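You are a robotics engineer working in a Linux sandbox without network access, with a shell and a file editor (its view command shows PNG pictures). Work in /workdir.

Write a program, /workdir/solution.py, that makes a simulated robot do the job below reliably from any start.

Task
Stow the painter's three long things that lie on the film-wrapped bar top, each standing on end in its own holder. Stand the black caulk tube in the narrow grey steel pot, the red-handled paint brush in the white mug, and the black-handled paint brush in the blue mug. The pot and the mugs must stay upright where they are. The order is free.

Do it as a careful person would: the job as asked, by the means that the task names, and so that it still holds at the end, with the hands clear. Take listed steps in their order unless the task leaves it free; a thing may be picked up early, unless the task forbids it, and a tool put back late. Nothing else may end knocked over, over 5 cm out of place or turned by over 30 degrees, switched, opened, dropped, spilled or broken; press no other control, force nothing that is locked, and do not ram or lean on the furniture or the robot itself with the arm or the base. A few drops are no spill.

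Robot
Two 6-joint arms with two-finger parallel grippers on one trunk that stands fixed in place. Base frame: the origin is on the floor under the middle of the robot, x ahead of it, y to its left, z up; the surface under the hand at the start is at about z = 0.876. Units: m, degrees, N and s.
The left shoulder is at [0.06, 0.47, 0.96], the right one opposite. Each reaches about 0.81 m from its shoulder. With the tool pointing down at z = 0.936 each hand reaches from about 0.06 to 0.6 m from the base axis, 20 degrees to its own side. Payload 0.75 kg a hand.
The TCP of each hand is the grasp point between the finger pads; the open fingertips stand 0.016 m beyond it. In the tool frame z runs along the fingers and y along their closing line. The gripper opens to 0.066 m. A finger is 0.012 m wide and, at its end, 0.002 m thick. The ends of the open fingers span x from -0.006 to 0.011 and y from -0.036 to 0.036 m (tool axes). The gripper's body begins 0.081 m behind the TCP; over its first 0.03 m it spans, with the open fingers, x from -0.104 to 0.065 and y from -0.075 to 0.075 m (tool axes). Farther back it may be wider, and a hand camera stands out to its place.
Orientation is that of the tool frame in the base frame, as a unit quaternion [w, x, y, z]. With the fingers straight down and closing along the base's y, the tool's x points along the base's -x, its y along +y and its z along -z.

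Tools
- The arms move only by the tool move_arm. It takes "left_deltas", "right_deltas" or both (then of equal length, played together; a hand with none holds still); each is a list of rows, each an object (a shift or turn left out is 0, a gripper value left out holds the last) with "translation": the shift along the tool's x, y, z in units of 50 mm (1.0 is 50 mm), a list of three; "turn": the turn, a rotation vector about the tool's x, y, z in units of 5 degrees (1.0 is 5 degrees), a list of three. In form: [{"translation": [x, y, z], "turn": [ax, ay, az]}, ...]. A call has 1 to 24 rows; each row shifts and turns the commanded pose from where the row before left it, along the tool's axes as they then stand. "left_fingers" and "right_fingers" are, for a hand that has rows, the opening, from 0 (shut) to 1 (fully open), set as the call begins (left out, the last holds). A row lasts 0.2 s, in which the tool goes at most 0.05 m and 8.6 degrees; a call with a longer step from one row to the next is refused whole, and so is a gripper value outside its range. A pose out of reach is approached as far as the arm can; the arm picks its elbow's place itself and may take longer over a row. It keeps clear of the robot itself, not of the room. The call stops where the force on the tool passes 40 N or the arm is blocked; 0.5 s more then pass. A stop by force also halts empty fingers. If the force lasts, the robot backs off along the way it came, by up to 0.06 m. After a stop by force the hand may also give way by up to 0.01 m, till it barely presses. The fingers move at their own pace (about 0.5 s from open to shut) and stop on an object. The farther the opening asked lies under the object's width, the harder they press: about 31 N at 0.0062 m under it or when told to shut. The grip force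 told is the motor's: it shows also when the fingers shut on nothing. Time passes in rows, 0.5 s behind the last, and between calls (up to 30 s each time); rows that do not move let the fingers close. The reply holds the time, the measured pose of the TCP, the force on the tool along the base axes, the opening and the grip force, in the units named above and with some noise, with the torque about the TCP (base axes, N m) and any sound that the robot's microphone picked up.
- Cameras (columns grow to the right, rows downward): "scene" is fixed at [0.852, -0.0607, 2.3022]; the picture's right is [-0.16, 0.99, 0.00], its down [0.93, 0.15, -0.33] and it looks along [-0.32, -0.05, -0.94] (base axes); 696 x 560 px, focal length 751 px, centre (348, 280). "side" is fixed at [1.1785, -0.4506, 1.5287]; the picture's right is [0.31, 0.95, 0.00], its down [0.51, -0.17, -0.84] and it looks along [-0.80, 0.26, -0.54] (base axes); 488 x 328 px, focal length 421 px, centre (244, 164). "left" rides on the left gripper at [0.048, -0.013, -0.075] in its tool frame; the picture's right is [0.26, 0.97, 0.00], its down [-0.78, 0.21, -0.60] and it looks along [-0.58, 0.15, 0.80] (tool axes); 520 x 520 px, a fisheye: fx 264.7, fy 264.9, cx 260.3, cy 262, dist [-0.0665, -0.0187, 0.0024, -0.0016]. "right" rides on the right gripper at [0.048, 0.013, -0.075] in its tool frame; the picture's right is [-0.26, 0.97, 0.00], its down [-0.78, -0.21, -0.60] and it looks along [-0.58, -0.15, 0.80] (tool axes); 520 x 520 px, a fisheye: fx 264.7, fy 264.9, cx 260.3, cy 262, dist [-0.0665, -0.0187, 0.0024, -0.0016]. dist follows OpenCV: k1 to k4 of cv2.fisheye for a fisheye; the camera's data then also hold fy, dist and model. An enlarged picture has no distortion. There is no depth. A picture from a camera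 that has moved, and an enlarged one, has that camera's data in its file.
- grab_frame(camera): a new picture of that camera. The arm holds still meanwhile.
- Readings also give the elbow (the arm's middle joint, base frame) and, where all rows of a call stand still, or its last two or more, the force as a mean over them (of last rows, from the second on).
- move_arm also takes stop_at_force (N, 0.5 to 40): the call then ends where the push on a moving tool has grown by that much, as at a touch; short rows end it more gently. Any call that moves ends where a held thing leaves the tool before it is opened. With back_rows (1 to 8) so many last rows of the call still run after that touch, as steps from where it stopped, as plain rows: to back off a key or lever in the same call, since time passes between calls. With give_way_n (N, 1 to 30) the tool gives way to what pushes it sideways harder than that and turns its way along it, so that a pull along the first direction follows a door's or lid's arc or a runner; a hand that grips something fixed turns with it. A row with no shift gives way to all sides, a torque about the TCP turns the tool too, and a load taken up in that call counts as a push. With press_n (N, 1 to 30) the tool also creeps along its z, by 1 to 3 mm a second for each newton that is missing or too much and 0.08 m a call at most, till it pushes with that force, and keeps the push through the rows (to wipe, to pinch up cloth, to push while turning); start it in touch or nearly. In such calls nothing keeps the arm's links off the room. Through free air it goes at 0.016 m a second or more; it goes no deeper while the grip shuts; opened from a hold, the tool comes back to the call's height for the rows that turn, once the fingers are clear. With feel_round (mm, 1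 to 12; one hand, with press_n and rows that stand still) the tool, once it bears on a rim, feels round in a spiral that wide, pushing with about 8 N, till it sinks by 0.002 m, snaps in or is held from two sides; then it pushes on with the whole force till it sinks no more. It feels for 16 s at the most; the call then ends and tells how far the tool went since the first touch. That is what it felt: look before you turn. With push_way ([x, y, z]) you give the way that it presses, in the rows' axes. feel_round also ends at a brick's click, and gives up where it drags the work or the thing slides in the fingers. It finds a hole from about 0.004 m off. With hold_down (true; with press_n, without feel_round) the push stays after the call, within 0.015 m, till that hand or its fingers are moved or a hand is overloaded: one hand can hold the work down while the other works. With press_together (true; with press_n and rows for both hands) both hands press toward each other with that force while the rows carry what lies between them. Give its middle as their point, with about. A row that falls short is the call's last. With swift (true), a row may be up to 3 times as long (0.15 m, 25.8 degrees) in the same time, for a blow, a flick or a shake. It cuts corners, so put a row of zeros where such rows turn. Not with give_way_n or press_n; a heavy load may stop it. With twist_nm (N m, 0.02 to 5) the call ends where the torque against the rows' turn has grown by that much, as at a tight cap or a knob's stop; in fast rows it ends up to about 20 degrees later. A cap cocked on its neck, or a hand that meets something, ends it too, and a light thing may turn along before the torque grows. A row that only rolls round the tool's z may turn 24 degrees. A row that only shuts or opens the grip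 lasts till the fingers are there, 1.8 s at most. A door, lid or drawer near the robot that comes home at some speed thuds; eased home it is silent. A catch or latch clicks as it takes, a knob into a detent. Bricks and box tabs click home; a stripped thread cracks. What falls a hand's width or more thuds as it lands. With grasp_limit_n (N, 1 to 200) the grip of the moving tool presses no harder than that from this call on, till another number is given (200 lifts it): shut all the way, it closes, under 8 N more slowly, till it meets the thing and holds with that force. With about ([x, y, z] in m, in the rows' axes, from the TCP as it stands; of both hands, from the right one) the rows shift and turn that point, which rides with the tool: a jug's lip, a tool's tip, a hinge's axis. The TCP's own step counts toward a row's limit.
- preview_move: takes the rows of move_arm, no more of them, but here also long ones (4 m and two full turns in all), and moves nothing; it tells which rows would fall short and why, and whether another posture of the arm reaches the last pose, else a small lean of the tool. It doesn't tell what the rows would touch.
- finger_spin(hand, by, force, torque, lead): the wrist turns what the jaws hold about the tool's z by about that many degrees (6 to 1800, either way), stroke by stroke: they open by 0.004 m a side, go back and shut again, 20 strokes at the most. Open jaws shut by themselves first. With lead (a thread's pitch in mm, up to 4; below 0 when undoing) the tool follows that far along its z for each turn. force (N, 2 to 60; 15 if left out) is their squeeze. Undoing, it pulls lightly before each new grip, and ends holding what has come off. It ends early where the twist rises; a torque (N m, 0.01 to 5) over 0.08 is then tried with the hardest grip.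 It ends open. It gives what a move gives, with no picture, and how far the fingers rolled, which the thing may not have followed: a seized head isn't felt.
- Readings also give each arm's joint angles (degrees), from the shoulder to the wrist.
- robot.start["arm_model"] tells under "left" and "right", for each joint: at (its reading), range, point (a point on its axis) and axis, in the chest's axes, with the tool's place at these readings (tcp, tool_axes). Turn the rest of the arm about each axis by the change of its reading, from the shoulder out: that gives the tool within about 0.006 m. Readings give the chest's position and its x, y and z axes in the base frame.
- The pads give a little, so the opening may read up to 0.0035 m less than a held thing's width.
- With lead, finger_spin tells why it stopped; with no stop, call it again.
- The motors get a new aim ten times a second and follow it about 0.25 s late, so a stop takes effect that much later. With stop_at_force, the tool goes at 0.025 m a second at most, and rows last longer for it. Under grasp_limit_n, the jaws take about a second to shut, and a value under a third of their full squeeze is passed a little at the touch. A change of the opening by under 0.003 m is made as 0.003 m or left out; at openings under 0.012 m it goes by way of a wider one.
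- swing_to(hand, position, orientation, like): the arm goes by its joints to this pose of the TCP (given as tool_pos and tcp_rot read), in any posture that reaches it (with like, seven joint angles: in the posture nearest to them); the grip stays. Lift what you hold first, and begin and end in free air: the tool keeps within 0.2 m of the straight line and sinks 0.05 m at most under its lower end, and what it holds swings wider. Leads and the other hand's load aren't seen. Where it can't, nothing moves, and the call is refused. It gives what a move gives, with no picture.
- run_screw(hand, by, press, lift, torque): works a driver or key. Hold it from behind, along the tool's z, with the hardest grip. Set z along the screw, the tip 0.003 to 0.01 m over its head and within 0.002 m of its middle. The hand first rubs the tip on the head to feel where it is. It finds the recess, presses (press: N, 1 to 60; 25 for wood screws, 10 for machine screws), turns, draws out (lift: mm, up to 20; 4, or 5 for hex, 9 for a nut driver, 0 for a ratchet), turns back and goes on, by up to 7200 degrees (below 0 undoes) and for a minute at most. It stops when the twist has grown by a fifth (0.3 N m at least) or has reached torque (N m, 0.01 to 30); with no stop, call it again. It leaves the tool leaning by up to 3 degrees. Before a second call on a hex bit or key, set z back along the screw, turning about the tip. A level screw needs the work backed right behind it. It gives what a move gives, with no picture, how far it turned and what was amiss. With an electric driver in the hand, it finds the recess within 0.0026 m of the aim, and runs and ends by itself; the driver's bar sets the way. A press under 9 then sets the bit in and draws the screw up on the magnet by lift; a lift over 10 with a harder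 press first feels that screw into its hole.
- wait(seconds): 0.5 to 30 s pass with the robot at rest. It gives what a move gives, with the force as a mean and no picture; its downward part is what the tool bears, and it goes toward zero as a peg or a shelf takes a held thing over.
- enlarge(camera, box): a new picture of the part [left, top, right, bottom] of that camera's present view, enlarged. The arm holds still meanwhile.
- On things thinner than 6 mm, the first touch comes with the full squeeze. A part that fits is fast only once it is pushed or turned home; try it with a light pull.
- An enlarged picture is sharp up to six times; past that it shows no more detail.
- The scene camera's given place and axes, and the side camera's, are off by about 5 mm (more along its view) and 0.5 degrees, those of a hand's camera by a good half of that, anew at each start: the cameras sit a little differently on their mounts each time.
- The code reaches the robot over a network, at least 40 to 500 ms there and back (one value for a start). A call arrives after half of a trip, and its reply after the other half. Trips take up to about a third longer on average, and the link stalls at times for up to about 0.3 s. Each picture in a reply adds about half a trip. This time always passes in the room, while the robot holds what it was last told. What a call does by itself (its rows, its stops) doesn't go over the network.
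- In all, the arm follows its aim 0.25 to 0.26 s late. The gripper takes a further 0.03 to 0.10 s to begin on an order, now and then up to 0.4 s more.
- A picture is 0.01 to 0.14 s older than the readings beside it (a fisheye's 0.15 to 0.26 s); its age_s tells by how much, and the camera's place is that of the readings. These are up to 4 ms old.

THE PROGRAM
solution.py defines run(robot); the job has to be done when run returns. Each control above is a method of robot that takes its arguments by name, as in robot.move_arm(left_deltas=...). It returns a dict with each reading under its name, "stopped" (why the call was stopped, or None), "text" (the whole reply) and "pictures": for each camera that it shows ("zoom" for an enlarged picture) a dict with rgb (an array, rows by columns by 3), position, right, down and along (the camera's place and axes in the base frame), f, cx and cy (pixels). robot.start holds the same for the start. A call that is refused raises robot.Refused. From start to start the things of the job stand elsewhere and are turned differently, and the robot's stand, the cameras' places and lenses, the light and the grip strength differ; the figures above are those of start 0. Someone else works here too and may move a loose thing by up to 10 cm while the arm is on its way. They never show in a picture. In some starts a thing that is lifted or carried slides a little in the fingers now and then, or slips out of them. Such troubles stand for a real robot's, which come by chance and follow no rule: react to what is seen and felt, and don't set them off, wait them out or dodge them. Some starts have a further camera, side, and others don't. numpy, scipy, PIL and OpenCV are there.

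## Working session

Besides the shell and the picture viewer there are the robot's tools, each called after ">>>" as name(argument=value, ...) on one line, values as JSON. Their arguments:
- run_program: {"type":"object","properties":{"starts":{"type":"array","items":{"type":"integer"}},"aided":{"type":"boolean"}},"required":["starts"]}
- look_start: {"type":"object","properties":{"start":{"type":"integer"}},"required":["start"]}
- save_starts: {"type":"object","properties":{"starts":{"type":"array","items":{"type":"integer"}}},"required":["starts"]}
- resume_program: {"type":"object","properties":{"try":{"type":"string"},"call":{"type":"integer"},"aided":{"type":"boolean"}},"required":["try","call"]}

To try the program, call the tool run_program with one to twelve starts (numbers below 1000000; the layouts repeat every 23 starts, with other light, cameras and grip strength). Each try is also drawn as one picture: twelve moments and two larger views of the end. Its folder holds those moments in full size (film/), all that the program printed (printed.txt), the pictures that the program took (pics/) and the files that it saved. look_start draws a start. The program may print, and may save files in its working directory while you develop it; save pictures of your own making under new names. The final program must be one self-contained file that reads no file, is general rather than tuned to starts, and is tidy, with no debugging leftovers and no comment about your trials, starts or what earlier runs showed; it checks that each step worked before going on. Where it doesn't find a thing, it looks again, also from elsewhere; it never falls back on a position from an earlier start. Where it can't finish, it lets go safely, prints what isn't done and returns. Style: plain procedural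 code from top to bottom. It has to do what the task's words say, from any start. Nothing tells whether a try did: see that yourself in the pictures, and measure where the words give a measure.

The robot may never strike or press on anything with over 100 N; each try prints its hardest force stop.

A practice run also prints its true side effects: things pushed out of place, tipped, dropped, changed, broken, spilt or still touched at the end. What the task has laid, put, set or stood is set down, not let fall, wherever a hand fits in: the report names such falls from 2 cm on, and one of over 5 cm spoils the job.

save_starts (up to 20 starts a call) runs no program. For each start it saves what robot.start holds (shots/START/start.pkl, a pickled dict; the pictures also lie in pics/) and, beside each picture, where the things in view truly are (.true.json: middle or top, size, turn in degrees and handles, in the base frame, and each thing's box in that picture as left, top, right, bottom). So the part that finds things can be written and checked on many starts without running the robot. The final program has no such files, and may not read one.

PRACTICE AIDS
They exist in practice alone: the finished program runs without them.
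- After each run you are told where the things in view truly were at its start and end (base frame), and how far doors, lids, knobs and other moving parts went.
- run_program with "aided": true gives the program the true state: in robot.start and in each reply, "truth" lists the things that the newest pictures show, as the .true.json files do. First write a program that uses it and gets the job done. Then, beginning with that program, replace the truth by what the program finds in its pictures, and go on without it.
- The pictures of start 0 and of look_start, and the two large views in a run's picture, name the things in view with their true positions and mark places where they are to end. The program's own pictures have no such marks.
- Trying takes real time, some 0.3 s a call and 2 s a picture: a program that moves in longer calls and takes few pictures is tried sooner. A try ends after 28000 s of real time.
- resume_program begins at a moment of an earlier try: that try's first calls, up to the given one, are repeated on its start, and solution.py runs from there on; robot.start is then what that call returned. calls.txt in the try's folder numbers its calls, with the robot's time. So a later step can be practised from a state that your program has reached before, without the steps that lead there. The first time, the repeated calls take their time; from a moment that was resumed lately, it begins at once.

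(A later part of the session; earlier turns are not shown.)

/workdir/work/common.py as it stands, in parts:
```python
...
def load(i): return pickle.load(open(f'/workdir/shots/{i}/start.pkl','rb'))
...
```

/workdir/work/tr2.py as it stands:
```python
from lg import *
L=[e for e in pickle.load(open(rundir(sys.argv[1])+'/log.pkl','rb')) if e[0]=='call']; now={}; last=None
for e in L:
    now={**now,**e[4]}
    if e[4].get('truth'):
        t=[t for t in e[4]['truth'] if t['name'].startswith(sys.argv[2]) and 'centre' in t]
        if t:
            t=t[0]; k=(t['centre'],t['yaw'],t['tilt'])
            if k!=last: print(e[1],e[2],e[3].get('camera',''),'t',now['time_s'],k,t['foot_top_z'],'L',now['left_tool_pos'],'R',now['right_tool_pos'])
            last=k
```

View /workdir/runs/025_start113/film.png

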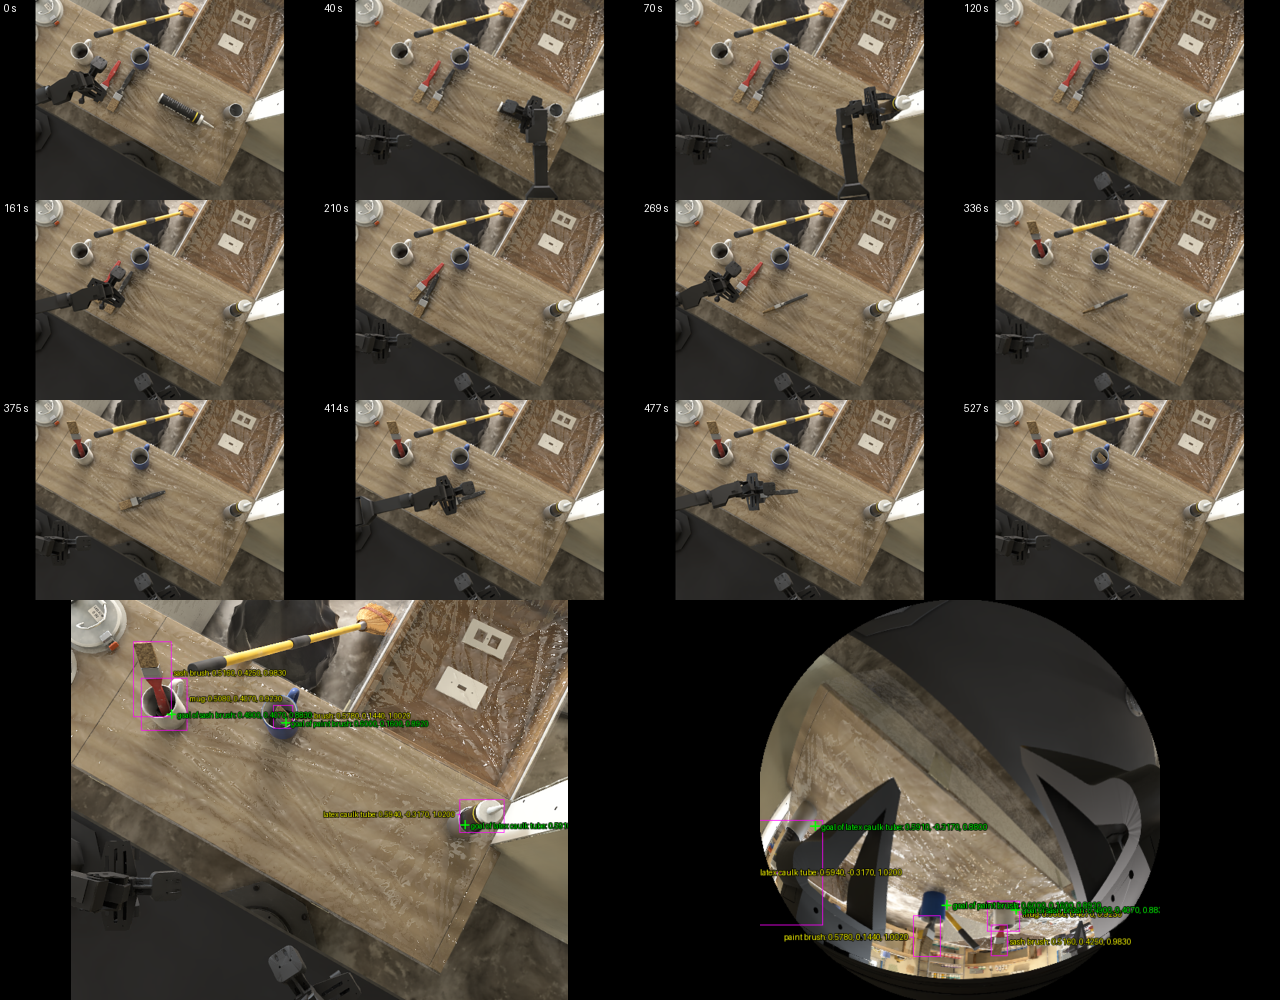

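```bash
cd /workdir/work; python3 tr2.py 25:113 paint; cat ../runs/025_start113/printed.txt | tail -80
```

```text
0 start  t 0.0 ([0.439, 0.17, 0.895], -180.0, 0) [0.886, 0.903] L [0.3501, 0.2294, 1.085] R [0.3678, -0.666, 1.071]
102 move_arm  t 143.6 ([0.44, 0.167, 0.895], -179.0, 1) [0.887, 0.904] L [0.3912, 0.1617, 0.9077] R [0.1398, -0.1982, 1.0979]
103 move_arm  t 146.2 ([0.426, 0.174, 0.895], 179.0, 0) [0.886, 0.903] L [0.3747, 0.1653, 0.9474] R [0.1398, -0.1983, 1.098]
122 move_arm  t 175.9 ([0.426, 0.17, 0.897], 179.0, 1) [0.889, 0.905] L [0.3815, 0.1638, 0.9058] R [0.1398, -0.1982, 1.0983]
123 move_arm  t 178.2 ([0.41, 0.176, 0.935], 180.0, 2) [0.923, 0.946] L [0.3651, 0.1686, 0.9448] R [0.1398, -0.1982, 1.0983]
124 move_arm  t 180.2 ([0.382, 0.216, 0.893], -179.0, 173) [0.871, 0.914] L [0.3655, 0.1635, 0.9666] R [0.1398, -0.1982, 1.0983]
153 move_arm  t 230.6 ([0.382, 0.215, 0.893], -177.0, 173) [0.871, 0.914] L [0.2939, 0.205, 0.8963] R [0.1397, -0.1982, 1.0982]
154 move_arm  t 236.1 ([0.382, 0.209, 0.932], -176.0, 176) [0.918, 0.946] L [0.2924, 0.1957, 0.9408] R [0.1397, -0.1982, 1.0982]
155 move_arm  t 237.3 ([0.383, 0.202, 0.948], -177.0, 176) [0.933, 0.963] L [0.2931, 0.1905, 0.956] R [0.1397, -0.1982, 1.0982]
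156 move_arm  t 240.9 ([0.443, 0.066, 0.95], 148.0, 177) [0.938, 0.962] L [0.3693, 0.102, 0.968] R [0.1397, -0.1982, 1.0982]
157 move_arm  t 242.2 ([0.446, 0.065, 0.935], 147.0, 176) [0.921, 0.949] L [0.3726, 0.1008, 0.9542] R [0.1397, -0.1982, 1.0982]
158 move_arm  t 243.6 ([0.448, 0.062, 0.916], 147.0, 177) [0.903, 0.928] L [0.3745, 0.099, 0.9342] R [0.1397, -0.1982, 1.0982]
159 move_arm  t 244.7 ([0.446, 0.064, 0.91], 147.0, 176) [0.896, 0.924] L [0.3732, 0.101, 0.9298] R [0.1397, -0.1982, 1.0982]
160 move_arm  t 245.9 ([0.445, 0.065, 0.898], 147.0, 176) [0.884, 0.913] L [0.3723, 0.1015, 0.918] R [0.1397, -0.1982, 1.0982]
161 move_arm  t 247.2 ([0.445, 0.061, 0.901], 145.0, 174) [0.882, 0.92] L [0.3747, 0.1007, 0.9089] R [0.1397, -0.1982, 1.0982]
162 move_arm  t 248.4 ([0.445, 0.061, 0.902], 144.0, 173) [0.88, 0.924] L [0.3747, 0.1006, 0.908] R [0.1397, -0.1982, 1.0982]
163 move_arm  t 249.7 ([0.445, 0.061, 0.902], 145.0, 173) [0.88, 0.924] L [0.3744, 0.1009, 0.9083] R [0.1397, -0.1982, 1.0982]
164 move_arm  t 250.7 ([0.444, 0.062, 0.902], 145.0, 173) [0.88, 0.924] L [0.3738, 0.1015, 0.9081] R [0.1397, -0.1982, 1.0982]
165 move_arm  t 251.8 ([0.444, 0.063, 0.902], 145.0, 173) [0.881, 0.923] L [0.3731, 0.1024, 0.9082] R [0.1397, -0.1982, 1.0982]
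166 move_arm  t 253.4 ([0.445, 0.059, 0.899], 141.0, 176) [0.884, 0.913] L [0.3773, 0.1084, 0.909] R [0.1397, -0.1982, 1.0982]
167 move_arm  t 256.7 ([0.434, 0.043, 0.904], 142.0, 90) [0.875, 0.933] L [0.3489, 0.1176, 0.9925] R [0.1397, -0.1982, 1.0982]
238 move_arm  t 361.4 ([0.433, 0.041, 0.905], 143.0, 83) [0.875, 0.935] L [0.3976, 0.0615, 0.9108] R [0.1397, -0.1982, 1.0981]
239 move_arm  t 364.6 ([0.436, 0.05, 0.906], 141.0, 119) [0.877, 0.936] L [0.4123, 0.0738, 0.9184] R [0.1397, -0.1982, 1.0981]
240 move_arm  t 366.4 ([0.438, 0.053, 0.905], 141.0, 133) [0.878, 0.932] L [0.4031, 0.0628, 0.9311] R [0.1397, -0.1982, 1.0981]
241 move_arm  t 369.5 ([0.446, 0.066, 0.895], 138.0, 180) [0.887, 0.904] L [0.4054, 0.1428, 0.985] R [0.1397, -0.1982, 1.0981]
283 move_arm  t 432.0 ([0.44, 0.056, 0.898], 136.0, 175) [0.886, 0.91] L [0.406, 0.077, 0.9075] R [0.1397, -0.1982, 1.0981]
284 move_arm  t 434.3 ([0.433, 0.072, 0.926], 137.0, 175) [0.913, 0.939] L [0.3978, 0.0919, 0.9373] R [0.1397, -0.1982, 1.0981]
285 move_arm  t 435.9 ([0.431, 0.069, 0.957], 137.0, 175) [0.945, 0.97] L [0.3962, 0.0892, 0.9675] R [0.1397, -0.1982, 1.0981]
286 grab_frame scene t 435.9 ([0.431, 0.069, 0.958], 137.0, 175) [0.945, 0.97] L [0.3962, 0.0892, 0.9675] R [0.1397, -0.1982, 1.0981]
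287 move_arm  t 438.9 ([0.453, 0.097, 0.899], 134.0, 2) [0.886, 0.911] L [0.4046, 0.0914, 0.986] R [0.1397, -0.1982, 1.0981]
288 move_arm  t 440.8 ([0.454, 0.098, 0.895], 123.0, 0) [0.887, 0.904] L [0.4046, 0.0913, 0.9859] R [0.1397, -0.1982, 1.0981]
308 move_arm  t 473.0 ([0.451, 0.096, 0.896], 124.0, 2) [0.887, 0.905] L [0.4278, 0.1254, 0.9135] R [0.1397, -0.1982, 1.0981]
309 move_arm  t 475.3 ([0.439, 0.109, 0.93], 123.0, 1) [0.92, 0.94] L [0.4154, 0.1374, 0.9489] R [0.1397, -0.1982, 1.0981]
310 move_arm  t 476.8 ([0.442, 0.108, 0.957], 124.0, 3) [0.944, 0.97] L [0.417, 0.1369, 0.9742] R [0.1397, -0.1982, 1.0981]
312 move_arm  t 483.4 ([0.563, 0.141, 1.121], 24.0, 68) [1.014, 1.228] L [0.5624, 0.1514, 1.1654] R [0.1397, -0.1982, 1.0981]
313 move_arm  t 485.2 ([0.609, 0.16, 1.152], -31.0, 76) [1.042, 1.263] L [0.602, 0.16, 1.1978] R [0.1397, -0.1982, 1.0981]
314 move_arm  t 486.4 ([0.617, 0.158, 1.126], -38.0, 77) [1.015, 1.237] L [0.6094, 0.1557, 1.1764] R [0.1397, -0.1982, 1.0981]
316 grab_frame scene t 486.4 ([0.617, 0.157, 1.127], -38.0, 77) [1.015, 1.238] L [0.6094, 0.1557, 1.1764] R [0.1397, -0.1982, 1.0981]
319 move_arm  t 491.6 ([0.594, 0.138, 1.112], -80.0, 86) [0.999, 1.224] L [0.5779, 0.138, 1.1582] R [0.1397, -0.1982, 1.0981]
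322 move_arm  t 493.4 ([0.585, 0.144, 1.113], -91.0, 88) [1.0, 1.225] L [0.568, 0.1459, 1.1588] R [0.1397, -0.1982, 1.0981]
323 move_arm  t 494.9 ([0.586, 0.146, 1.1], -92.0, 88) [0.987, 1.212] L [0.5682, 0.1469, 1.1456] R [0.1397, -0.1982, 1.0981]
324 move_arm  t 496.3 ([0.586, 0.145, 1.087], -91.0, 88) [0.975, 1.2] L [0.5683, 0.1473, 1.1331] R [0.1397, -0.1982, 1.0981]
325 move_arm  t 497.8 ([0.587, 0.145, 1.079], -94.0, 88) [0.966, 1.191] L [0.5688, 0.1477, 1.124] R [0.1397, -0.1982, 1.0981]
328 move_arm  t 499.3 ([0.587, 0.149, 1.075], -88.0, 87) [0.962, 1.188] L [0.5702, 0.1513, 1.1204] R [0.1397, -0.1982, 1.0981]
329 move_arm  t 500.6 ([0.586, 0.151, 1.061], -86.0, 87) [0.948, 1.174] L [0.5687, 0.1531, 1.1067] R [0.1397, -0.1982, 1.0981]
330 move_arm  t 501.9 ([0.587, 0.151, 1.052], -94.0, 88) [0.939, 1.164] L [0.5684, 0.1534, 1.0965] R [0.1397, -0.1982, 1.0981]
331 move_arm  t 503.1 ([0.587, 0.152, 1.047], -97.0, 89) [0.934, 1.159] L [0.5683, 0.1553, 1.0908] R [0.1397, -0.1982, 1.0981]
332 move_arm  t 504.4 ([0.586, 0.15, 1.044], -96.0, 89) [0.931, 1.156] L [0.5676, 0.1538, 1.0879] R [0.1397, -0.1982, 1.0981]
333 move_arm  t 505.6 ([0.586, 0.149, 1.035], -96.0, 89) [0.922, 1.147] L [0.568, 0.1526, 1.0788] R [0.1397, -0.1982, 1.0981]
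334 move_arm  t 506.9 ([0.587, 0.15, 1.022], -92.0, 88) [0.91, 1.135] L [0.5687, 0.1527, 1.066] R [0.1397, -0.1982, 1.0981]
335 move_arm  t 508.1 ([0.587, 0.15, 1.012], -94.0, 88) [0.899, 1.124] L [0.5685, 0.1534, 1.0549] R [0.1397, -0.1982, 1.0981]
336 move_arm  t 509.2 ([0.586, 0.15, 1.01], -92.0, 88) [0.898, 1.123] L [0.5679, 0.153, 1.0536] R [0.1397, -0.1982, 1.0981]
337 move_arm  t 510.8 ([0.578, 0.144, 1.002], -111.0, 92) [0.889, 1.114] L [0.5678, 0.1531, 1.0532] R [0.1397, -0.1982, 1.0981]
  #247 picture scene
  #248 picture left
    near black 0.74 [410.,72.,893.] ax[-0.778,0.625,-0.063]
  #250 picture left
    near black 0.68 [411.,78.,889.] ax[-0.778,0.625,-0.066]
  #253 picture left
    near black 0.62 [414.,81.,889.] ax[-0.78,0.622,-0.072]
    offset [1.,-11.2,0.]
    CREEP short 18.5 Fz 13 z 911.4
    EASE z 911.5 Fz 8
Setback: the fingers do not get round the black-handled brush.
  #261 t399 left rows 4 {'left_fingers': 1} pos [410.2,82.8,911.5] F [-5.,6.,9.] w 0.0655  
  #265 picture scene
    bar tube 0.31 [794.,396.,903.] ax[0.714,0.624,0.316]
    bar red 0.47 [553.,477.,892.] ax[0.715,0.699,0.009]
PLAN black cost 1.15 left tilt 5 at 0.150 way 1
  #267 picture scene
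  #268 picture left
    near black 0.75 [409.,73.,890.] ax[-0.772,0.632,-0.065]
  #271 picture left
    near black 0.69 [410.,78.,887.] ax[-0.774,0.63,-0.073]
  #274 picture left
    near black 0.63 [411.,80.,889.] ax[-0.777,0.625,-0.069]
    offset [0.3,-11.4,0.]
    CREEP short 15.6 Fz 23 z 908.5
    EASE z 908.8 Fz 6
  #283 t432 left rows 4 {'left_fingers': 0} pos [406.,77.,907.5] F [-8.,5.,8.] w 0.0372  
  #286 picture scene
  #287 t439 left rows 24 {} pos [404.6,91.4,986.] F [-3.,1.,-2.] w 0.0000 stopped in row 4 (left hand): the held thing left the tool; the commanded pose is now the measured one 
Setback: the black-handled brush slipped out of the fingers.
  #288 t441 left rows 4 {'left_fingers': 1} pos [404.6,91.3,985.9] F [2.,-3.,2.] w 0.0655  
  #290 picture scene
    bar tube 0.31 [794.,395.,903.] ax[0.71,0.628,0.318]
    bar red 0.47 [552.,476.,892.] ax[0.717,0.697,0.007]
    bar black 0.67 [432.,127.,891.] ax[-0.536,0.839,0.091]
PLAN black cost 1.32 left tilt 25 at 0.154 way 1
  #293 picture scene
    near black 0.55 [432.,128.,892.] ax[-0.533,0.841,0.093]
  #294 picture left
    near black 0.64 [432.,116.,900.] ax[-0.598,0.798,-0.079]
  #296 picture left
    near black 0.57 [431.,119.,897.] ax[-0.597,0.799,-0.073]
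  #299 picture left
    near black 0.53 [433.,122.,895.] ax[-0.599,0.796,-0.088]
    offset [1.7,-10.9,0.]
    CREEP short 16.5 Fz 21 z 914.4
    EASE z 914.6 Fz 6
  #308 t473 left rows 4 {'left_fingers': 0} pos [427.8,125.4,913.5] F [-9.,7.,2.] w 0.0374  
  #311 picture scene
  #315 picture left
    held black True 0.61/0.61 tcp in thing [16.9,3.3,156.4] tilt 23.7 side 0.2 foot [594.,163.1,1020.] ax [0.206,-0.057,0.977]
  #316 picture scene
  #317 picture left
    near blue 0.56 [596.,146.,995.] ax[-0.035,0.105,0.994]
    near blue 0.61 [596.,144.,991.] ax[-0.155,0.016,0.988]
    CREEP short -7.5 Fz 8 z 1158.2
  #320 picture left
    in_place (0.129, 0.2) True n 21 median 0.28 mm
    SIGHT 0.41 holder [591.,149.,997.] ax[-0.155,0.016,0.988] moved [1.9,3.7,-0.6] foot in holder [-3.3,-2.6,99.9] ax [0.207,-0.078,0.975]
    CREEP short 1.7 Fz 3 z 1124.0
  #326 picture left
    in_place (0.129, 0.2) True n 21 median 0.26 mm
    SIGHT 0.34 holder [584.,155.,999.] ax[-0.154,0.016,0.988] moved [-0.1,5.8,0.3] foot in holder [-6.5,-3.8,63.6] ax [0.174,-0.046,0.984]
    CREEP short 2.7 Fz 7 z 1054.9
    EASE z 1053.6 Fz 2
  #337 t511 left rows 4 {'left_fingers': 1} pos [567.8,153.1,1053.2] F [-3.,3.,0.] w 0.0659  
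  #339 picture left
    near blue 0.74 [590.,157.,976.] ax[-0.012,0.098,0.995]
    STAND black thing 0.57 foot [-6.7,-5.4,3.7] lean 9
  #342 picture scene
    bar tube 0.35 [783.,410.,903.] ax[0.692,0.641,0.333]
    bar red 0.48 [554.,477.,892.] ax[0.714,0.7,0.008]
    bar black 0.41 [691.,285.,892.] ax[-0.702,0.711,-0.047]
Done: the caulk tube in the steel pot.
Done: the black-handled brush in the blue mug.
Done: the red-handled brush in the white mug.
END latex caulk tube [0.594, -0.317, 1.02] tilt 0 [0.88, 1.16]
END sash brush [0.516, 0.425, 0.983] tilt 59 [0.883, 1.083]
END paint brush [0.578, 0.144, 1.002] tilt 92 [0.889, 1.114]
END mug [0.508, 0.407, 0.923] tilt 0 [0.876, 0.971]
```

```bash
cd /workdir/work; python3 lg.py 25:113 3 520 315 317 318 320 321 326 327 339 2>&1 | tail -5; python3 - <<'E'
import pickle
L=[e for e in pickle.load(open('/workdir/runs/025_start113/log.pkl','rb')) if e[0]=='call']
for t in L[-1][4].get('truth',[]): print({k:v for k,v in t.items() if k!='box'})
E
```

```text
{'name': 'latex caulk tube', 'centre': [0.594, -0.317, 1.02], 'size': [0.048, 0.046, 0.28], 'yaw': 72.0, 'tilt': 0, 'foot_top_z': [0.88, 1.16]}
{'name': 'stick pot', 'top': [0.591, -0.317, 0.88], 'size': [0.04, 0.04], 'yaw': 22.0}
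{'name': 'sash brush', 'centre': [0.516, 0.425, 0.983], 'size': [0.222, 0.038, 0.016], 'yaw': 34.0, 'tilt': 59, 'foot_top_z': [0.883, 1.083]}
{'name': 'paint brush', 'centre': [0.578, 0.144, 1.002], 'size': [0.222, 0.038, 0.016], 'yaw': -111.0, 'tilt': 92, 'foot_top_z': [0.889, 1.114]}
{'name': 'mug', 'centre': [0.508, 0.407, 0.923], 'size': [0.116, 0.078, 0.095], 'yaw': 0.0, 'tilt': 0, 'foot_top_z': [0.876, 0.971], 'handles': [[0.562, 0.407, 0.931]]}
```

View /workdir/work/a.png

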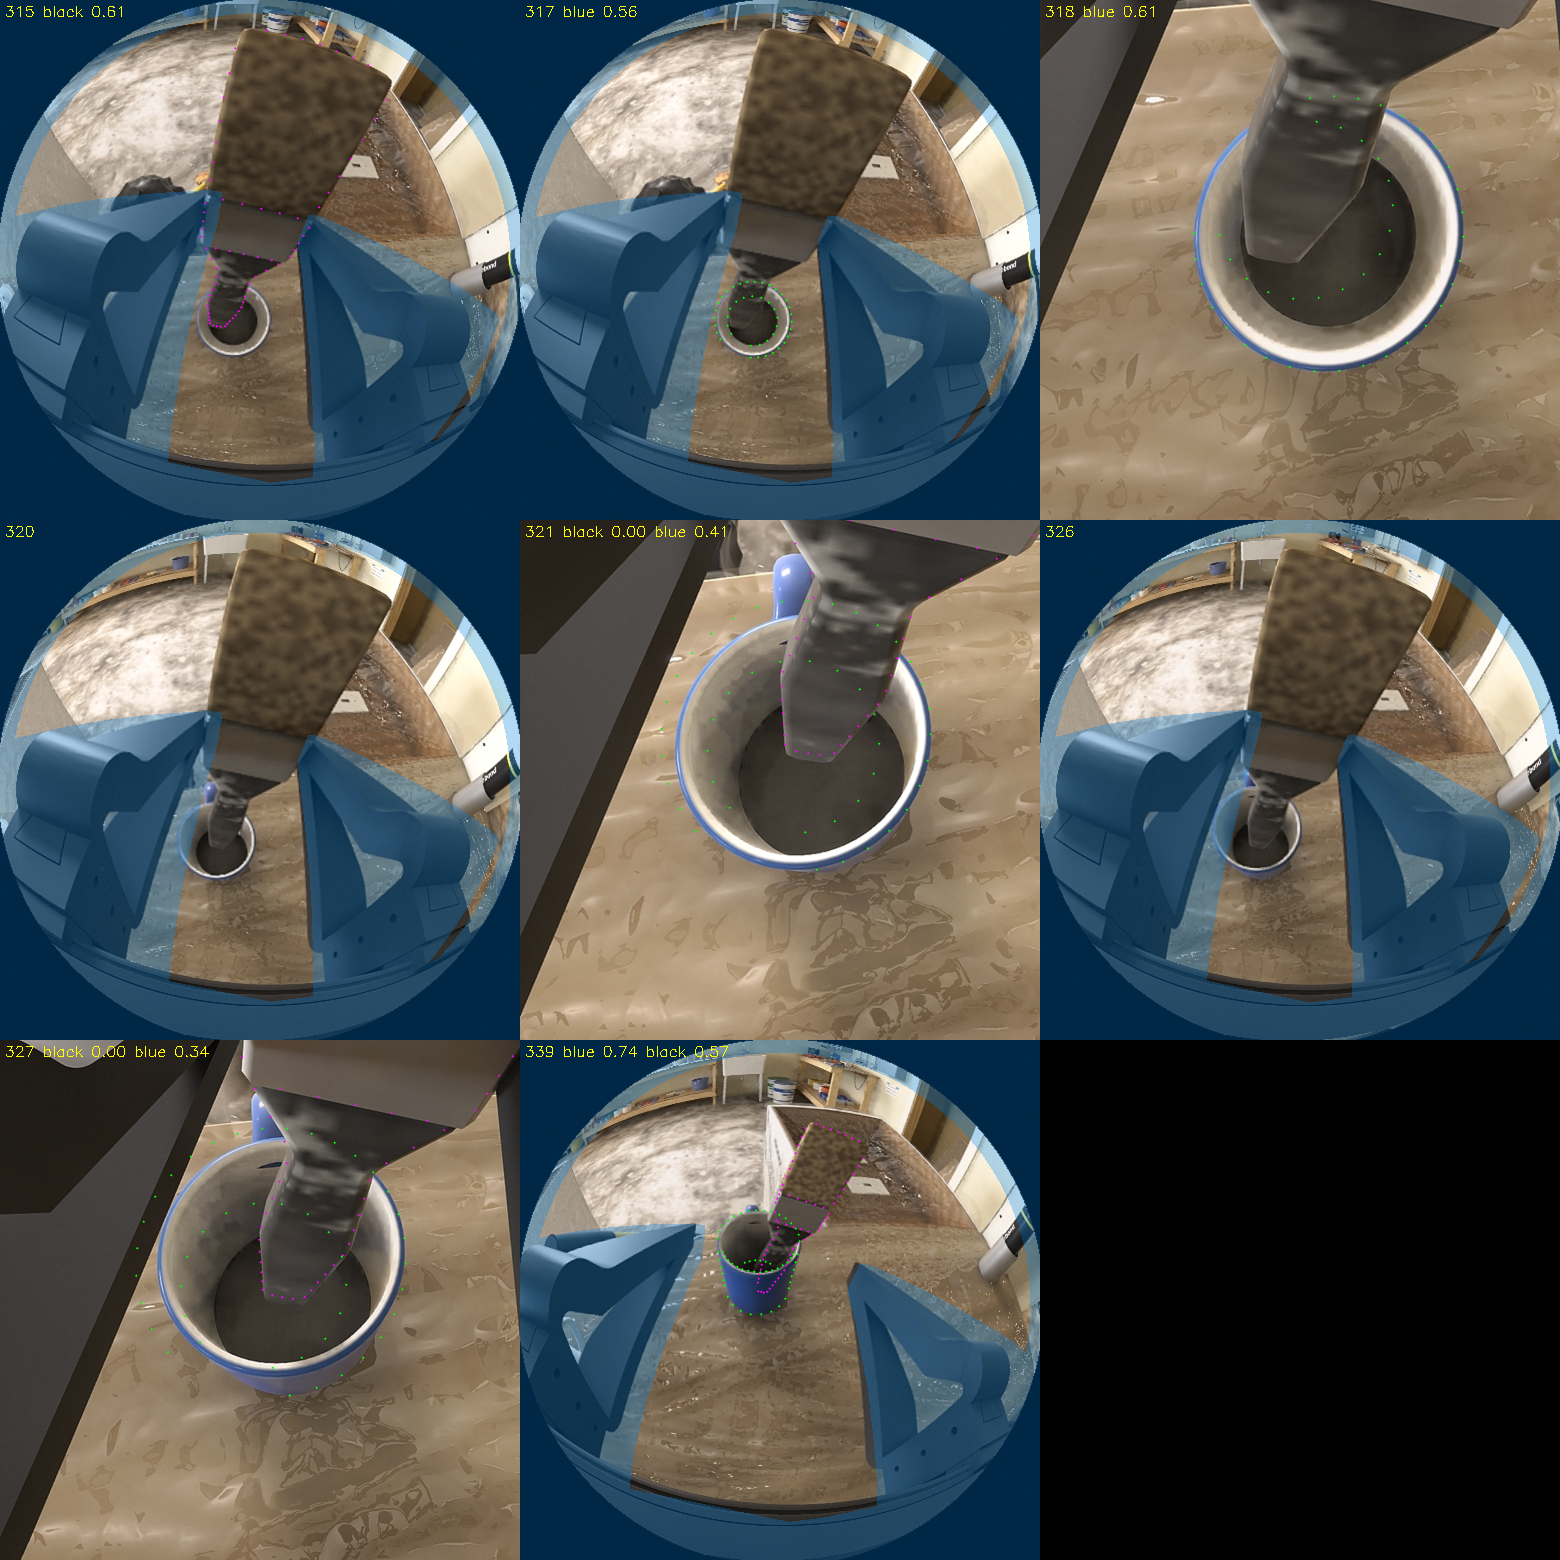

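```bash
cd /workdir/runs; for d in 025_start* 022_start* 021_start*; do [ -f $d/printed.txt ] || continue; echo "== $d"; awk '/held (black|red) /{k=$2} /held tube/{k=""} k!="" && /near (blue|white)|SIGHT|STAND|CREEP/{print k, $0} /STAND/{k=""}' $d/printed.txt | grep -v "^$" | sed 's/  */ /g' | awk '/near/{printf "%s %s %s %s %s | ", $1,$3,$4,$5,$6} /SIGHT/{printf "S %s %s | ", $3,$5} /CREEP/{c=$4" Fz "$6} /STAND/{print "last creep " c}'; done 2>/dev/null | cut -c1-330
```

```text
== 025_start108
black blue 0.86 [652.,52.,984.] ax[-0.035,0.012,0.999] | black blue 0.89 [652.,52.,981.] ax[-0.041,0.032,0.999] | S 0.88 [652.,52.,981.] | S 0.85 [653.,51.,983.] | black blue 0.71 [653.,49.,994.] ax[-0.106,0.05,0.993] | last creep 15.7 Fz 15
red white 0.96 [553.,307.,985.] ax[-0.031,0.001,1.] | red white 0.76 [553.,306.,981.] ax[-0.045,-0.002,0.999] | S 0.66 [555.,303.,982.] | S 0.64 [554.,303.,982.] | red white 0.68 [551.,305.,991.] ax[-0.106,-0.002,0.994] | last creep 14.0 Fz 18
== 025_start112
black blue 0.59 [598.,53.,980.] ax[0.008,-0.116,0.993] | black blue 0.78 [598.,52.,983.] ax[-0.038,-0.022,0.999] | S 0.76 [598.,51.,981.] | S 0.73 [598.,51.,979.] | black blue 0.62 [604.,54.,976.] ax[-0.027,-0.016,1.] | last creep 13.3 Fz 13
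red white 0.97 [492.,318.,986.] ax[-0.025,-0.057,0.998] | red white 0.71 [492.,318.,983.] ax[-0.023,-0.072,0.997] | S 0.62 [492.,315.,984.] | S 0.67 [491.,310.,983.] | red white 0.70 [493.,303.,986.] ax[-0.047,-0.069,0.997] | last creep 7.4 Fz 20
== 025_start113
red white 0.79 [487.,396.,968.] ax[0.025,0.084,0.996] | red white 0.80 [485.,395.,967.] ax[-0.006,0.088,0.996] | S 0.71 [484.,398.,966.] | S 0.71 [481.,403.,965.] | red white 0.65 [475.,408.,955.] ax[-0.002,0.077,0.997] | last creep 10.8 Fz 14
black blue 0.56 [596.,146.,995.] ax[-0.035,0.105,0.994] | black blue 0.61 [596.,144.,991.] ax[-0.155,0.016,0.988] | S 0.41 [591.,149.,997.] | S 0.34 [584.,155.,999.] | black blue 0.74 [590.,157.,976.] ax[-0.012,0.098,0.995] | last creep 2.7 Fz 7
== 025_start114
red white 0.79 [480.,418.,976.] ax[-0.03,0.051,0.998] | red white 0.81 [480.,418.,973.] ax[0.025,-0.016,1.] | S 0.75 [481.,417.,974.] | S 0.72 [483.,417.,974.] | red white 0.61 [481.,419.,975.] ax[0.009,-0.039,0.999] | last creep 11.5 Fz 15
black blue 0.90 [593.,173.,982.] ax[-0.011,-0.04,0.999] | black blue 0.89 [594.,174.,982.] ax[0.001,-0.016,1.] | S 0.90 [594.,174.,982.] | S 0.89 [597.,174.,981.] | black blue 0.84 [598.,177.,978.] ax[-0.032,-0.02,0.999] | last creep 11.6 Fz 13
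== 025_start115
black blue 0.78 [608.,-58.,1005.] ax[0.024,-0.085,0.996] | black blue 0.82 [606.,-56.,980.] ax[-0.054,0.073,0.996] | S 0.75 [608.,-54.,983.] | S 0.71 [608.,-49.,984.] | black blue 0.69 [609.,-43.,990.] ax[-0.118,0.052,0.992] | last creep 15.3 Fz 16
red white 0.73 [377.,302.,979.] ax[-0.01,0.125,0.992] | red white 0.57 [377.,300.,973.] ax[0.056,0.02,0.998] | S 0.67 [379.,300.,971.] | S 0.60 [380.,302.,970.] | red white 0.57 [376.,305.,969.] ax[0.024,0.006,1.] | last creep 11.2 Fz 16
== 025_start116
black blue 0.90 [588.,66.,999.] ax[-0.024,0.032,0.999] | black blue 0.89 [586.,65.,993.] ax[-0.019,0.022,1.] | S 0.84 [585.,66.,992.] | S 0.81 [583.,69.,989.] | black blue 0.79 [580.,73.,970.] ax[0.007,0.001,1.] | last creep 5.4 Fz 7
red white 0.75 [458.,311.,968.] ax[0.026,0.083,0.996] | red white 0.73 [456.,309.,963.] ax[0.095,0.008,0.995] | S 0.75 [460.,308.,966.] | S 0.74 [462.,311.,965.] | red white 0.63 [464.,311.,952.] ax[0.101,-0.009,0.995] | last creep 7.6 Fz 18
== 025_start117
black blue 0.85 [596.,50.,993.] ax[-0.018,-0.007,1.] | black blue 0.90 [596.,50.,992.] ax[-0.051,0.018,0.999] | S 0.95 [595.,49.,992.] | S 0.77 [592.,49.,991.] | black blue 0.73 [591.,45.,990.] ax[-0.085,0.03,0.996] | last creep 9.3 Fz 12
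red white 0.76 [497.,301.,989.] ax[0.011,0.078,0.997] | red white 0.83 [497.,300.,986.] ax[-0.045,0.005,0.999] | S 0.74 [495.,297.,985.] | S 0.69 [493.,296.,984.] | red white 0.72 [492.,294.,988.] ax[-0.078,0.012,0.997] | last creep 10.6 Fz 16
== 025_start118
black blue 0.75 [606.,85.,993.] ax[0.013,0.07,0.997] | black blue 0.89 [606.,83.,980.] ax[-0.015,-0.035,0.999] | S 0.89 [607.,83.,981.] | S 0.88 [610.,81.,982.] | black blue 0.75 [613.,85.,986.] ax[-0.074,-0.034,0.997] | last creep 15.9 Fz 15
red white 0.85 [491.,331.,974.] ax[0.016,0.042,0.999] | red white 0.68 [490.,330.,972.] ax[0.041,-0.046,0.998] | S 0.70 [491.,328.,974.] | S 0.70 [494.,327.,974.] | red white 0.73 [494.,330.,975.] ax[-0.002,-0.058,0.998] | last creep 14.5 Fz 16
== 025_start119
black blue 0.56 [601.,148.,1001.] ax[-0.084,0.043,0.996] | black blue 0.67 [601.,146.,995.] ax[-0.116,-0.008,0.993] | S 0.46 [591.,144.,997.] | S 0.48 [586.,145.,997.] | black blue 0.69 [589.,138.,974.] ax[-0.035,0.041,0.999] | last creep -1.0 Fz 4
red white 0.88 [491.,397.,977.] ax[-0.03,0.022,0.999] | red white 0.75 [490.,396.,978.] ax[-0.027,0.019,0.999] | S 0.70 [489.,395.,976.] | S 0.64 [486.,395.,975.] | red white 0.56 [486.,391.,967.] ax[-0.032,0.031,0.999] | last creep 5.1 Fz 14
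== 025_start21
black blue 0.54 [588.,148.,997.] ax[-0.011,0.112,0.994] | black blue 0.87 [587.,145.,988.] ax[-0.01,0.11,0.994] | S 0.49 [588.,148.,988.] | S 0.80 [586.,154.,987.] | black blue 0.74 [584.,159.,979.] ax[-0.017,0.101,0.995] | last creep 7.6 Fz 16
red white 0.68 [479.,396.,968.] ax[0.076,0.037,0.996] | red white 0.66 [477.,396.,965.] ax[0.012,0.085,0.996] | S 0.73 [476.,399.,965.] | S 0.67 [475.,406.,965.] | red white 0.54 [469.,412.,954.] ax[0.014,0.064,0.998] | last creep 8.5 Fz 20
== 025_start6
black blue 0.58 [593.,158.,993.] ax[-0.015,0.044,0.999] | black blue 0.89 [593.,157.,987.] ax[-0.003,0.044,0.999] | S 0.83 [593.,160.,986.] | S 0.83 [594.,162.,985.] | black blue 0.79 [595.,167.,982.] ax[-0.04,0.039,0.998] | last creep 11.4 Fz 14
red white 0.80 [490.,403.,977.] ax[0.059,0.051,0.997] | red white 0.83 [487.,402.,978.] ax[0.,0.033,0.999] | S 0.77 [487.,403.,977.] | S 0.71 [487.,406.,977.] | red white 0.65 [483.,409.,974.] ax[-0.01,0.014,1.] | last creep 10.8 Fz 19
== 025_start9
black blue 0.81 [687.,89.,998.] ax[-0.035,0.108,0.994] | black blue 0.76 [686.,87.,992.] ax[-0.05,0.109,0.993] | S 0.67 [680.,90.,989.] | S 0.70 [679.,93.,985.] | black blue 0.71 [685.,98.,975.] ax[-0.013,0.099,0.995] | last creep 10.0 Fz 15
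red white 0.86 [487.,374.,986.] ax[-0.065,0.073,0.995] | red white 0.73 [487.,373.,980.] ax[-0.064,0.073,0.995] | S 0.65 [483.,373.,981.] | S 0.59 [479.,376.,979.] | red white 0.56 [475.,377.,974.] ax[-0.07,0.064,0.995] | last creep 8.9 Fz 20
== 022_start21
== 021_start112
red white 0.91 [491.,316.,986.] ax[-0.018,-0.065,0.998] | red white 0.67 [490.,315.,983.] ax[-0.023,-0.074,0.997] | S 0.69 [490.,312.,984.] | S 0.67 [490.,308.,983.] | red white 0.68 [491.,299.,988.] ax[-0.034,-0.054,0.998] | last creep 9.8 Fz 18
== 021_start21
red white 0.82 [482.,392.,979.] ax[-0.001,0.104,0.995] | red white 0.68 [480.,390.,971.] ax[-0.,0.097,0.995] | S 0.60 [481.,393.,973.] | S 0.56 [479.,399.,971.] | red white 0.60 [473.,401.,962.] ax[0.015,0.079,0.997] | last creep 7.9 Fz 20
== 021_start22
black blue 0.63 [600.,174.,995.] ax[0.048,0.121,0.991] | black blue 0.87 [599.,169.,972.] ax[0.005,-0.017,1.] | S 0.88 [599.,169.,971.] | S 0.86 [601.,170.,971.] | black blue 0.82 [602.,172.,967.] ax[-0.027,-0.015,1.] | last creep 15.4 Fz 16
red white 0.92 [485.,416.,968.] ax[0.044,-0.005,0.999] | red white 0.78 [485.,415.,965.] ax[0.042,-0.006,0.999] | S 0.79 [486.,415.,964.] | S 0.67 [488.,416.,964.] | red white 0.66 [486.,417.,963.] ax[0.024,-0.028,0.999] | last creep 11.5 Fz 14
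== 021_start3
black blue 0.78 [602.,86.,993.] ax[0.03,0.044,0.999] | black blue 0.89 [602.,85.,980.] ax[-0.016,-0.039,0.999] | S 0.85 [602.,83.,981.] | S 0.85 [605.,81.,982.] | black blue 0.76 [609.,85.,985.] ax[-0.059,-0.039,0.997] | last creep 14.0 Fz 14
red white 0.76 [485.,336.,975.] ax[-0.016,0.114,0.993] | red white 0.70 [487.,330.,972.] ax[0.036,-0.042,0.998] | S 0.67 [488.,327.,975.] | S 0.69 [491.,326.,976.] | red white 0.73 [491.,329.,975.] ax[0.007,-0.063,0.998] | last creep 16.4 Fz 18
== 021_start5
black blue 0.90 [600.,-47.,983.] ax[0.013,0.02,1.] | black blue 0.79 [600.,-48.,981.] ax[0.015,0.013,1.] | S 0.83 [600.,-48.,981.] | S 0.79 [605.,-50.,980.] | black blue 0.78 [610.,-55.,979.] ax[-0.042,-0.001,0.999] | last creep 14.4 Fz 14
red white 0.79 [486.,214.,976.] ax[0.066,-0.012,0.998] | red white 0.65 [484.,213.,975.] ax[0.051,-0.019,0.998] | S 0.60 [486.,212.,972.] | S 0.60 [488.,211.,970.] | red white 0.71 [484.,211.,970.] ax[0.006,-0.014,1.] | last creep 16.9 Fz 16
== 021_start6
black blue 0.58 [593.,158.,993.] ax[-0.013,0.047,0.999] | black blue 0.90 [593.,157.,987.] ax[-0.008,0.042,0.999] | S 0.84 [593.,159.,986.] | S 0.79 [594.,162.,986.] | black blue 0.79 [595.,166.,982.] ax[-0.038,0.038,0.999] | last creep 11.0 Fz 12
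== 021_start8
black blue 0.56 [594.,156.,1000.] ax[-0.048,0.04,0.998] | black blue 0.89 [595.,155.,994.] ax[-0.035,0.036,0.999] | S 0.88 [593.,156.,993.] | S 0.83 [593.,156.,992.] | black blue 0.76 [592.,156.,989.] ax[-0.058,0.028,0.998] | last creep 9.4 Fz 13
red white 0.86 [493.,402.,985.] ax[0.038,0.011,0.999] | red white 0.78 [491.,401.,985.] ax[-0.028,0.017,0.999] | S 0.73 [490.,401.,984.] | S 0.68 [488.,402.,982.] | red white 0.59 [487.,401.,981.] ax[-0.031,0.011,0.999] | last creep 10.0 Fz 19
== 021_start9
black blue 0.81 [684.,87.,994.] ax[-0.029,0.103,0.994] | black blue 0.77 [684.,86.,988.] ax[-0.048,0.102,0.994] | S 0.69 [681.,90.,986.] | S 0.63 [679.,94.,984.] | black blue 0.63 [687.,99.,973.] ax[-0.021,0.102,0.995] | last creep 8.1 Fz 12
red white 0.85 [487.,374.,986.] ax[-0.062,0.073,0.995] | red white 0.75 [488.,372.,980.] ax[-0.069,0.063,0.996] | S 0.61 [482.,373.,982.] | S 0.58 [478.,376.,980.] | red white 0.56 [475.,377.,973.] ax[-0.063,0.058,0.996] | last creep 8.2 Fz 20
```

```bash
cd /workdir/work; cat lg.py | head -70; ls
```

```text
import pickle,sys,glob
from ov import *
def rundir(n):
    n=str(n)
    if ':' in n:
        a,b=n.split(':'); return f'/workdir/runs/{int(a):03d}_start{b}'
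    return glob.glob(f'/workdir/runs/{int(n):03d}_*')[0]
def read(n):
    """list of dicts: n, cam, view (masked), now, truth, fits"""
    L=pickle.load(open(rundir(n)+'/log.pkl','rb')); out=[]; now={}
    import json,os
    gains={'left':1,'right':1}
    if not os.environ.get('NOWB'):
      try:
        P={}
        for c in ('scene','left','right'):
            j=json.load(open(rundir(n)+f'/pics/000_{c}.json')); P[c]=dict({k:np.array(v) if isinstance(v,list) else v for k,v in j.items()},rgb=cv2.imread(rundir(n)+f'/pics/000_{c}.png')[...,::-1].copy())
        J=SimpleNamespace(robot=SimpleNamespace(start={'pictures':P}),now=L[0][4]); gains={c:colour_gains(J,c) for c in P}
      except Exception as ex: print('no gains',repr(ex))
    for e in L:
        if e[0]=='call':
            now={**now,**e[4]}
            for c,p in e[5].items():
                p=dict(p,rgb=cv2.imdecode(p['rgb'],1))
                out.append(dict(n=e[1],cam=c,pic=p,now=now,truth=e[4].get('truth'),fits=[],gains=gains,src=e[3].get('camera')))
        elif out: out[-1]['fits'].append(e)
    return out
def job_of(e):
    class R:
        def grab_frame(s,camera): return {'pictures':{camera:e['pic']}}
    return SimpleNamespace(robot=R(),now=e['now'],poses={},offset=np.zeros(3),held=None,stowed=[],missing=set(),ground=[],setbacks=0,gains=e['gains'])
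def view_of(e):
    if e['cam']=='zoom': return prepare(e['pic'],e['gains'][e['src']])
    return hand_view(job_of(e),e['cam']) if e['cam'] in SIDE else fixed_view(job_of(e),e['cam'])
if __name__=='__main__':
    E=read(sys.argv[1]); want=[int(a) for a in sys.argv[4:]]
    ims=[];lab=[]
    for e in E:
        if (want and e['n'] not in want) or (not want and e['cam'] in ('scene','side')): continue
        ims.append(overlay(view_of(e),[(f[1],f[3],(0,255,0) if f[0]=='fit' else (255,0,255)) for f in e['fits']],2))
        lab.append(f"{e['n']} "+' '.join(f'{f[1]} {f[2]:.2f}' for f in e['fits']))
    sheet(ims,int(sys.argv[2]),int(sys.argv[3]),'a.png',lab)
a.png
b.png
c.png
common.py
cr.py
e1.py
e2.py
e3.py
e4.py
e5.py
e6.py
e7.py
e8.py
e9.py
ed1.py
ed2.py
ed3.py
ed4.py
edlib.py
exp_com.py
exp_zoom.py
fr.py
ft1.py
h1.py
h10.py
h2.py
h3.py
h4.py
h5.py
h6.py
h7.py
h8.py
h9.py
harness.py
hb1.py
hb2.py
kin.py
lag.py
lg.py
m0.png
m1.png
m1.py
m2.png
m3.png
main.py
main_v1.py
main_v2.py
main_v3.py
main_v4.py
main_v5.py
main_v6.py
main_v7.py
main_v8.py
mk_near.py
montage.py
mugref.pkl
mugs.pkl
mugset.py
mv.py
mv2.py
mv3.py
mv4.py
mv5.py
mv6.py
mv7.py
near.pkl
neg.pkl
nr1.py
nr2.py
o1.txt
o2.txt
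ov.py
p0.txt
p1.txt
pots.pkl
potset.py
pr.sh
pv.py
pv2.py
q1.py
q2.py
q3.py
q4.py
rel.py
rel2.py
sb.py
sb2.py
sb3.py
sb4.py
seats.pkl
sim1.py
slip_test.py
ss.py
st.py
stand.pkl
t1.py
t10.py
t11.py
t12.py
t13.py
t14.py
t15.py
t16.py
t17.py
t2.py
t3.py
t4.py
t5.py
t6.py
t7.py
t7a.txt
t7b.txt
t8.py
t9.py
test1.py
test2.py
tile.py
tr1.py
tr2.py
vis.py
wb1.py
wb2.py
wb3.py
wb4.py
z1.py
zv.py
```

```bash
cd /workdir/work; cat ov.py | head -40; cat harness.py; grep -n "near blue" -B3 -A1 ../runs/025_start119/printed.txt | head -40
```

```text
from main import *
def overlay(v,items,scale=3,box=None,edges=False,span=0.003):
    im=cv2.resize(v['rgb'],None,fx=scale,fy=scale,interpolation=cv2.INTER_CUBIC)
    if 'clear' in v:
        m=cv2.resize(v['clear'],None,fx=scale,fy=scale,interpolation=cv2.INTER_NEAREST)<0.5
        im[m]=(im[m]*0.7+np.array([0,40,70])).astype(np.uint8)
    allp=[]
    for kind,pose,*c in items:
        _,at,n,_=drawn(v,kind,pose,lambda X:project(v,X))
        for a in at: cv2.circle(im,tuple(np.rint((a+0.5)*scale-0.5).astype(int).clip(-9999,9999).tolist()),2,c[0] if c else (0,255,0),-1)
        allp.append(at)
    if box=='auto':
        p=np.vstack(allp); c=(p.min(0)+p.max(0))/2; h=max((p.max(0)-p.min(0)).max()/2*1.2,20)
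        M=np.array([[1,0,-(c[0]-h)*scale],[0,1,-(c[1]-h)*scale]]); im=cv2.warpAffine(im,M,(int(2*h*scale),)*2)
    return im
def sheet(ims,cols,size,path,labels=None):
    ims=[cv2.resize(i,(size,size),interpolation=cv2.INTER_AREA) for i in ims]
    if labels:
        for i,l in zip(ims,labels): cv2.putText(i,str(l),(4,16),0,0.5,(255,255,0),1)
    while len(ims)%cols: ims.append(ims[0]*0)
    cv2.imwrite(path,np.vstack([np.hstack(ims[k:k+cols]) for k in range(0,len(ims),cols)])[...,::-1])


# ======================= development harness
import pickle as _pickle, traceback as _tb
_LOG = []
def _f(x, n=1): return np.array2string(np.round(np.asarray(x, float), n), separator=',', suppress_small=True).replace(' ', '')
def _pp(kind, p): return '%s ax%s' % (_f(key_point(kind, p) * 1000, 0), _f(p[:3, 2], 3))
class _R:
    def __init__(s, r): s.r, s.start, s.Refused, s.n, s.pic = r, {'pictures': {}, **r.start}, r.Refused, 0, 0
    def __getattr__(s, name):
        def f(**kw):
            out = getattr(s.r, name)(**kw); s.n += 1
            _LOG.append(('call', s.n, name, kw, {k: v for k, v in out.items() if k != 'pictures'},
                         {c: {k: (cv2.imencode('.png', v)[1] if k == 'rgb' else v) for k, v in p.items()} for c, p in out.get('pictures', {}).items()}))
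            if name == 'move_arm':
                h = 'left' if 'left_deltas' in kw else 'right'
                extra = {k: v for k, v in kw.items() if 'deltas' not in k}
                if extra or out['stopped'] or 'reach' in out['text'] or _VERBOSE:
                    print('  #%d t%.0f %s rows %d %s pos %s F %s w %.4f %s %s' % (s.n, out['time_s'], h, len(kw[h + '_deltas']), extra, _f(np.array(out[h + '_tool_pos']) * 1000), _f(out[h + '_force'], 0), out[h + '_width'], out['stopped'] or '', [l for l in out['text'].split('\n') if 'reach' in l] or ''))
            elif name == 'grab_frame': print('  #%d picture %s' % (s.n, kw['camera']))
            return out
        return f
_VERBOSE = False
def _wrap(name, show):
    g = globals().get(name)
    if g is None: return
    def f(*a, **k):
        out = g(*a, **k)
        try: show(a, out)
        except Exception as e: print('show', name, repr(e))
        return out
    globals()[name] = f
def _s1(a, o):
    _LOG.append(('fit', a[1], o[0], o[1]))
    if 'dist' in a[0] or a[0]['f'] > 800 or a[4] > 0.01 or o[0] < 0.6 or np.linalg.norm((o[1] - a[2])[:2, 3]) > 0.006: print('    near %s %.2f %s' % (a[1], o[0], _pp(a[1], o[1])))
_wrap('search_near', _s1)
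_QUIET = [0]
_wrap('search_bar', lambda a, o: print('    bar %s %.2f %s' % (a[1], o[0], _pp(a[1], o[1]))))
_wrap('find_broom', lambda a, o: print('    broom %.2f %s' % (o[0], _pp('broom', o[1]))))
def _s2(a, o):
    job, kind = a[0], a[0].held; g = job.grip; p = job.poses[kind]; sc = likeness(a[2], kind, p); _LOG.append(('held', kind, sc, p))
    print('    held %s %s %.2f/%.2f tcp in thing %s tilt %.1f side %.1f foot %s ax %s' % (kind, o, sc, _LAST[-1][0], _f(g[:3, 3] * 1000), np.degrees(np.arcsin(-g[2, 2])), np.degrees(np.arcsin(g[2, 1])), _f(p[:3, 3] * 1000), _f(p[:3, 2], 3)))
_wrap('see_held', _s2)
_LAST = []
_wrap('best_fit', lambda a, o: _LAST.append(o))
def _s5(a, o):
    e = trace(a[0], a[1], a[2], 0.004); near = (e['points'][:, 2] > a[3][0]) & (e['points'][:, 2] < a[3][1]) & (e['strength'] > 0.5)
    print('    in_place', a[3], o, 'n %d median %.2f mm' % (near.sum(), 1000 * np.median(np.abs(e['offset'] / e['scale'])[near]) if near.any() else 0))
_wrap('in_place', _s5)
_wrap('find_ring', lambda a, o: print('    ring %.2f' % o[0], end=''))
_wrap('find_foot', lambda a, o: print('    foot %.2f' % o[0], end=''))
_wrap('ease', lambda a, o: print('    EASE z %.1f Fz %.0f' % (a[0].now[a[1] + '_tool_pos'][2] * 1000, a[0].now[a[1] + '_force'][2])))
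_wrap('creep', lambda a, o: print('    CREEP short %.1f Fz %.0f z %.1f' % (o * 1000, a[0].now[a[1] + '_force'][2], a[0].now[a[1] + '_tool_pos'][2] * 1000)))
_wrap('best_grip', lambda a, o: a[0].held or print('PLAN %s cost %.2f %s tilt %.0f at %.3f way %.0f' % (a[1], o[0], o[1], np.degrees(np.arcsin(-o[2][2, 2])), o[2][2, 3], o[2][1, 1])))
_wrap('correct_scene', lambda a, o: print('    offset', _f(a[0].offset * 1000)))
_HV = []
_wrap('holder_view', lambda a, o: _HV.append(a))
def _s4(a, o):
    if not _HV or a[3][0] < 0: return
    job, hand = _HV[-1][:2]; kind = job.held; sc, o = _LAST[-1]; p = held_pose(job, hand); rel = inv(o) @ p
    _LOG.append(('held', kind, 0, p)); _LOG.append(('fit', HOME[kind], sc, o))
    print('    SIGHT %.2f holder %s moved %s foot in holder %s ax %s' % (sc, _pp(HOME[kind], o), _f((key_point(HOME[kind], o) - key_point(HOME[kind], _HV[-1][3])) * 1000), _f(rel[:3, 3] * 1000), _f(rel[:3, 2], 3)))
_wrap('in_place', _s4)
def _s3(a, o):
    kind = a[1]; _LOG.append(('held', kind, *o)); rel = inv(a[2]) @ o[1]
    print('    STAND', kind, 'thing %.2f foot %s lean %.0f' % (o[0], _f(rel[:3, 3] * 1000), np.degrees(np.arccos(rel[2, 2]))))
_wrap('find_standing', _s3)
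_cg = colour_gains
def colour_gains(job, camera):
    try: return _cg(job, camera)
    except KeyError: return np.ones(3)
_run = run
def run(robot):
    _LOG.append(('call', 0, 'start', {}, {k: v for k, v in robot.start.items() if k != 'pictures'}, {}))
    try: _run(_R(robot))
    except Exception: print(_tb.format_exc())
    finally:
        for e in _LOG[::-1]:
            if e[0] == 'call' and e[4].get('truth'):
                for t in e[4]['truth']:
                    if 'tilt' in t: print('END', t['name'], t['centre'], 'tilt', t['tilt'], t['foot_top_z'])
                break
        _pickle.dump(_LOG, open('log.pkl', 'wb'))
87-    held black True 0.65/0.65 tcp in thing [14.2,2.9,149.7] tilt 11.3 side 0.3 foot [593.8,162.,1028.4] ax [0.245,-0.019,0.969]
88-  #125 picture scene
89-  #126 picture left
90:    near blue 0.56 [601.,148.,1001.] ax[-0.084,0.043,0.996]
91:    near blue 0.67 [601.,146.,995.] ax[-0.116,-0.008,0.993]
92-    CREEP short -5.2 Fz 4 z 1159.2
--
101-    EASE z 1041.9 Fz 1
102-  #147 t185 left rows 4 {'left_fingers': 1} pos [576.8,139.8,1040.8] F [-1.,1.,2.] w 0.0661  
103-  #149 picture left
104:    near blue 0.69 [589.,138.,974.] ax[-0.035,0.041,0.999]
105-    STAND black thing 0.49 foot [-3.9,-0.4,11.3] lean 22
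```

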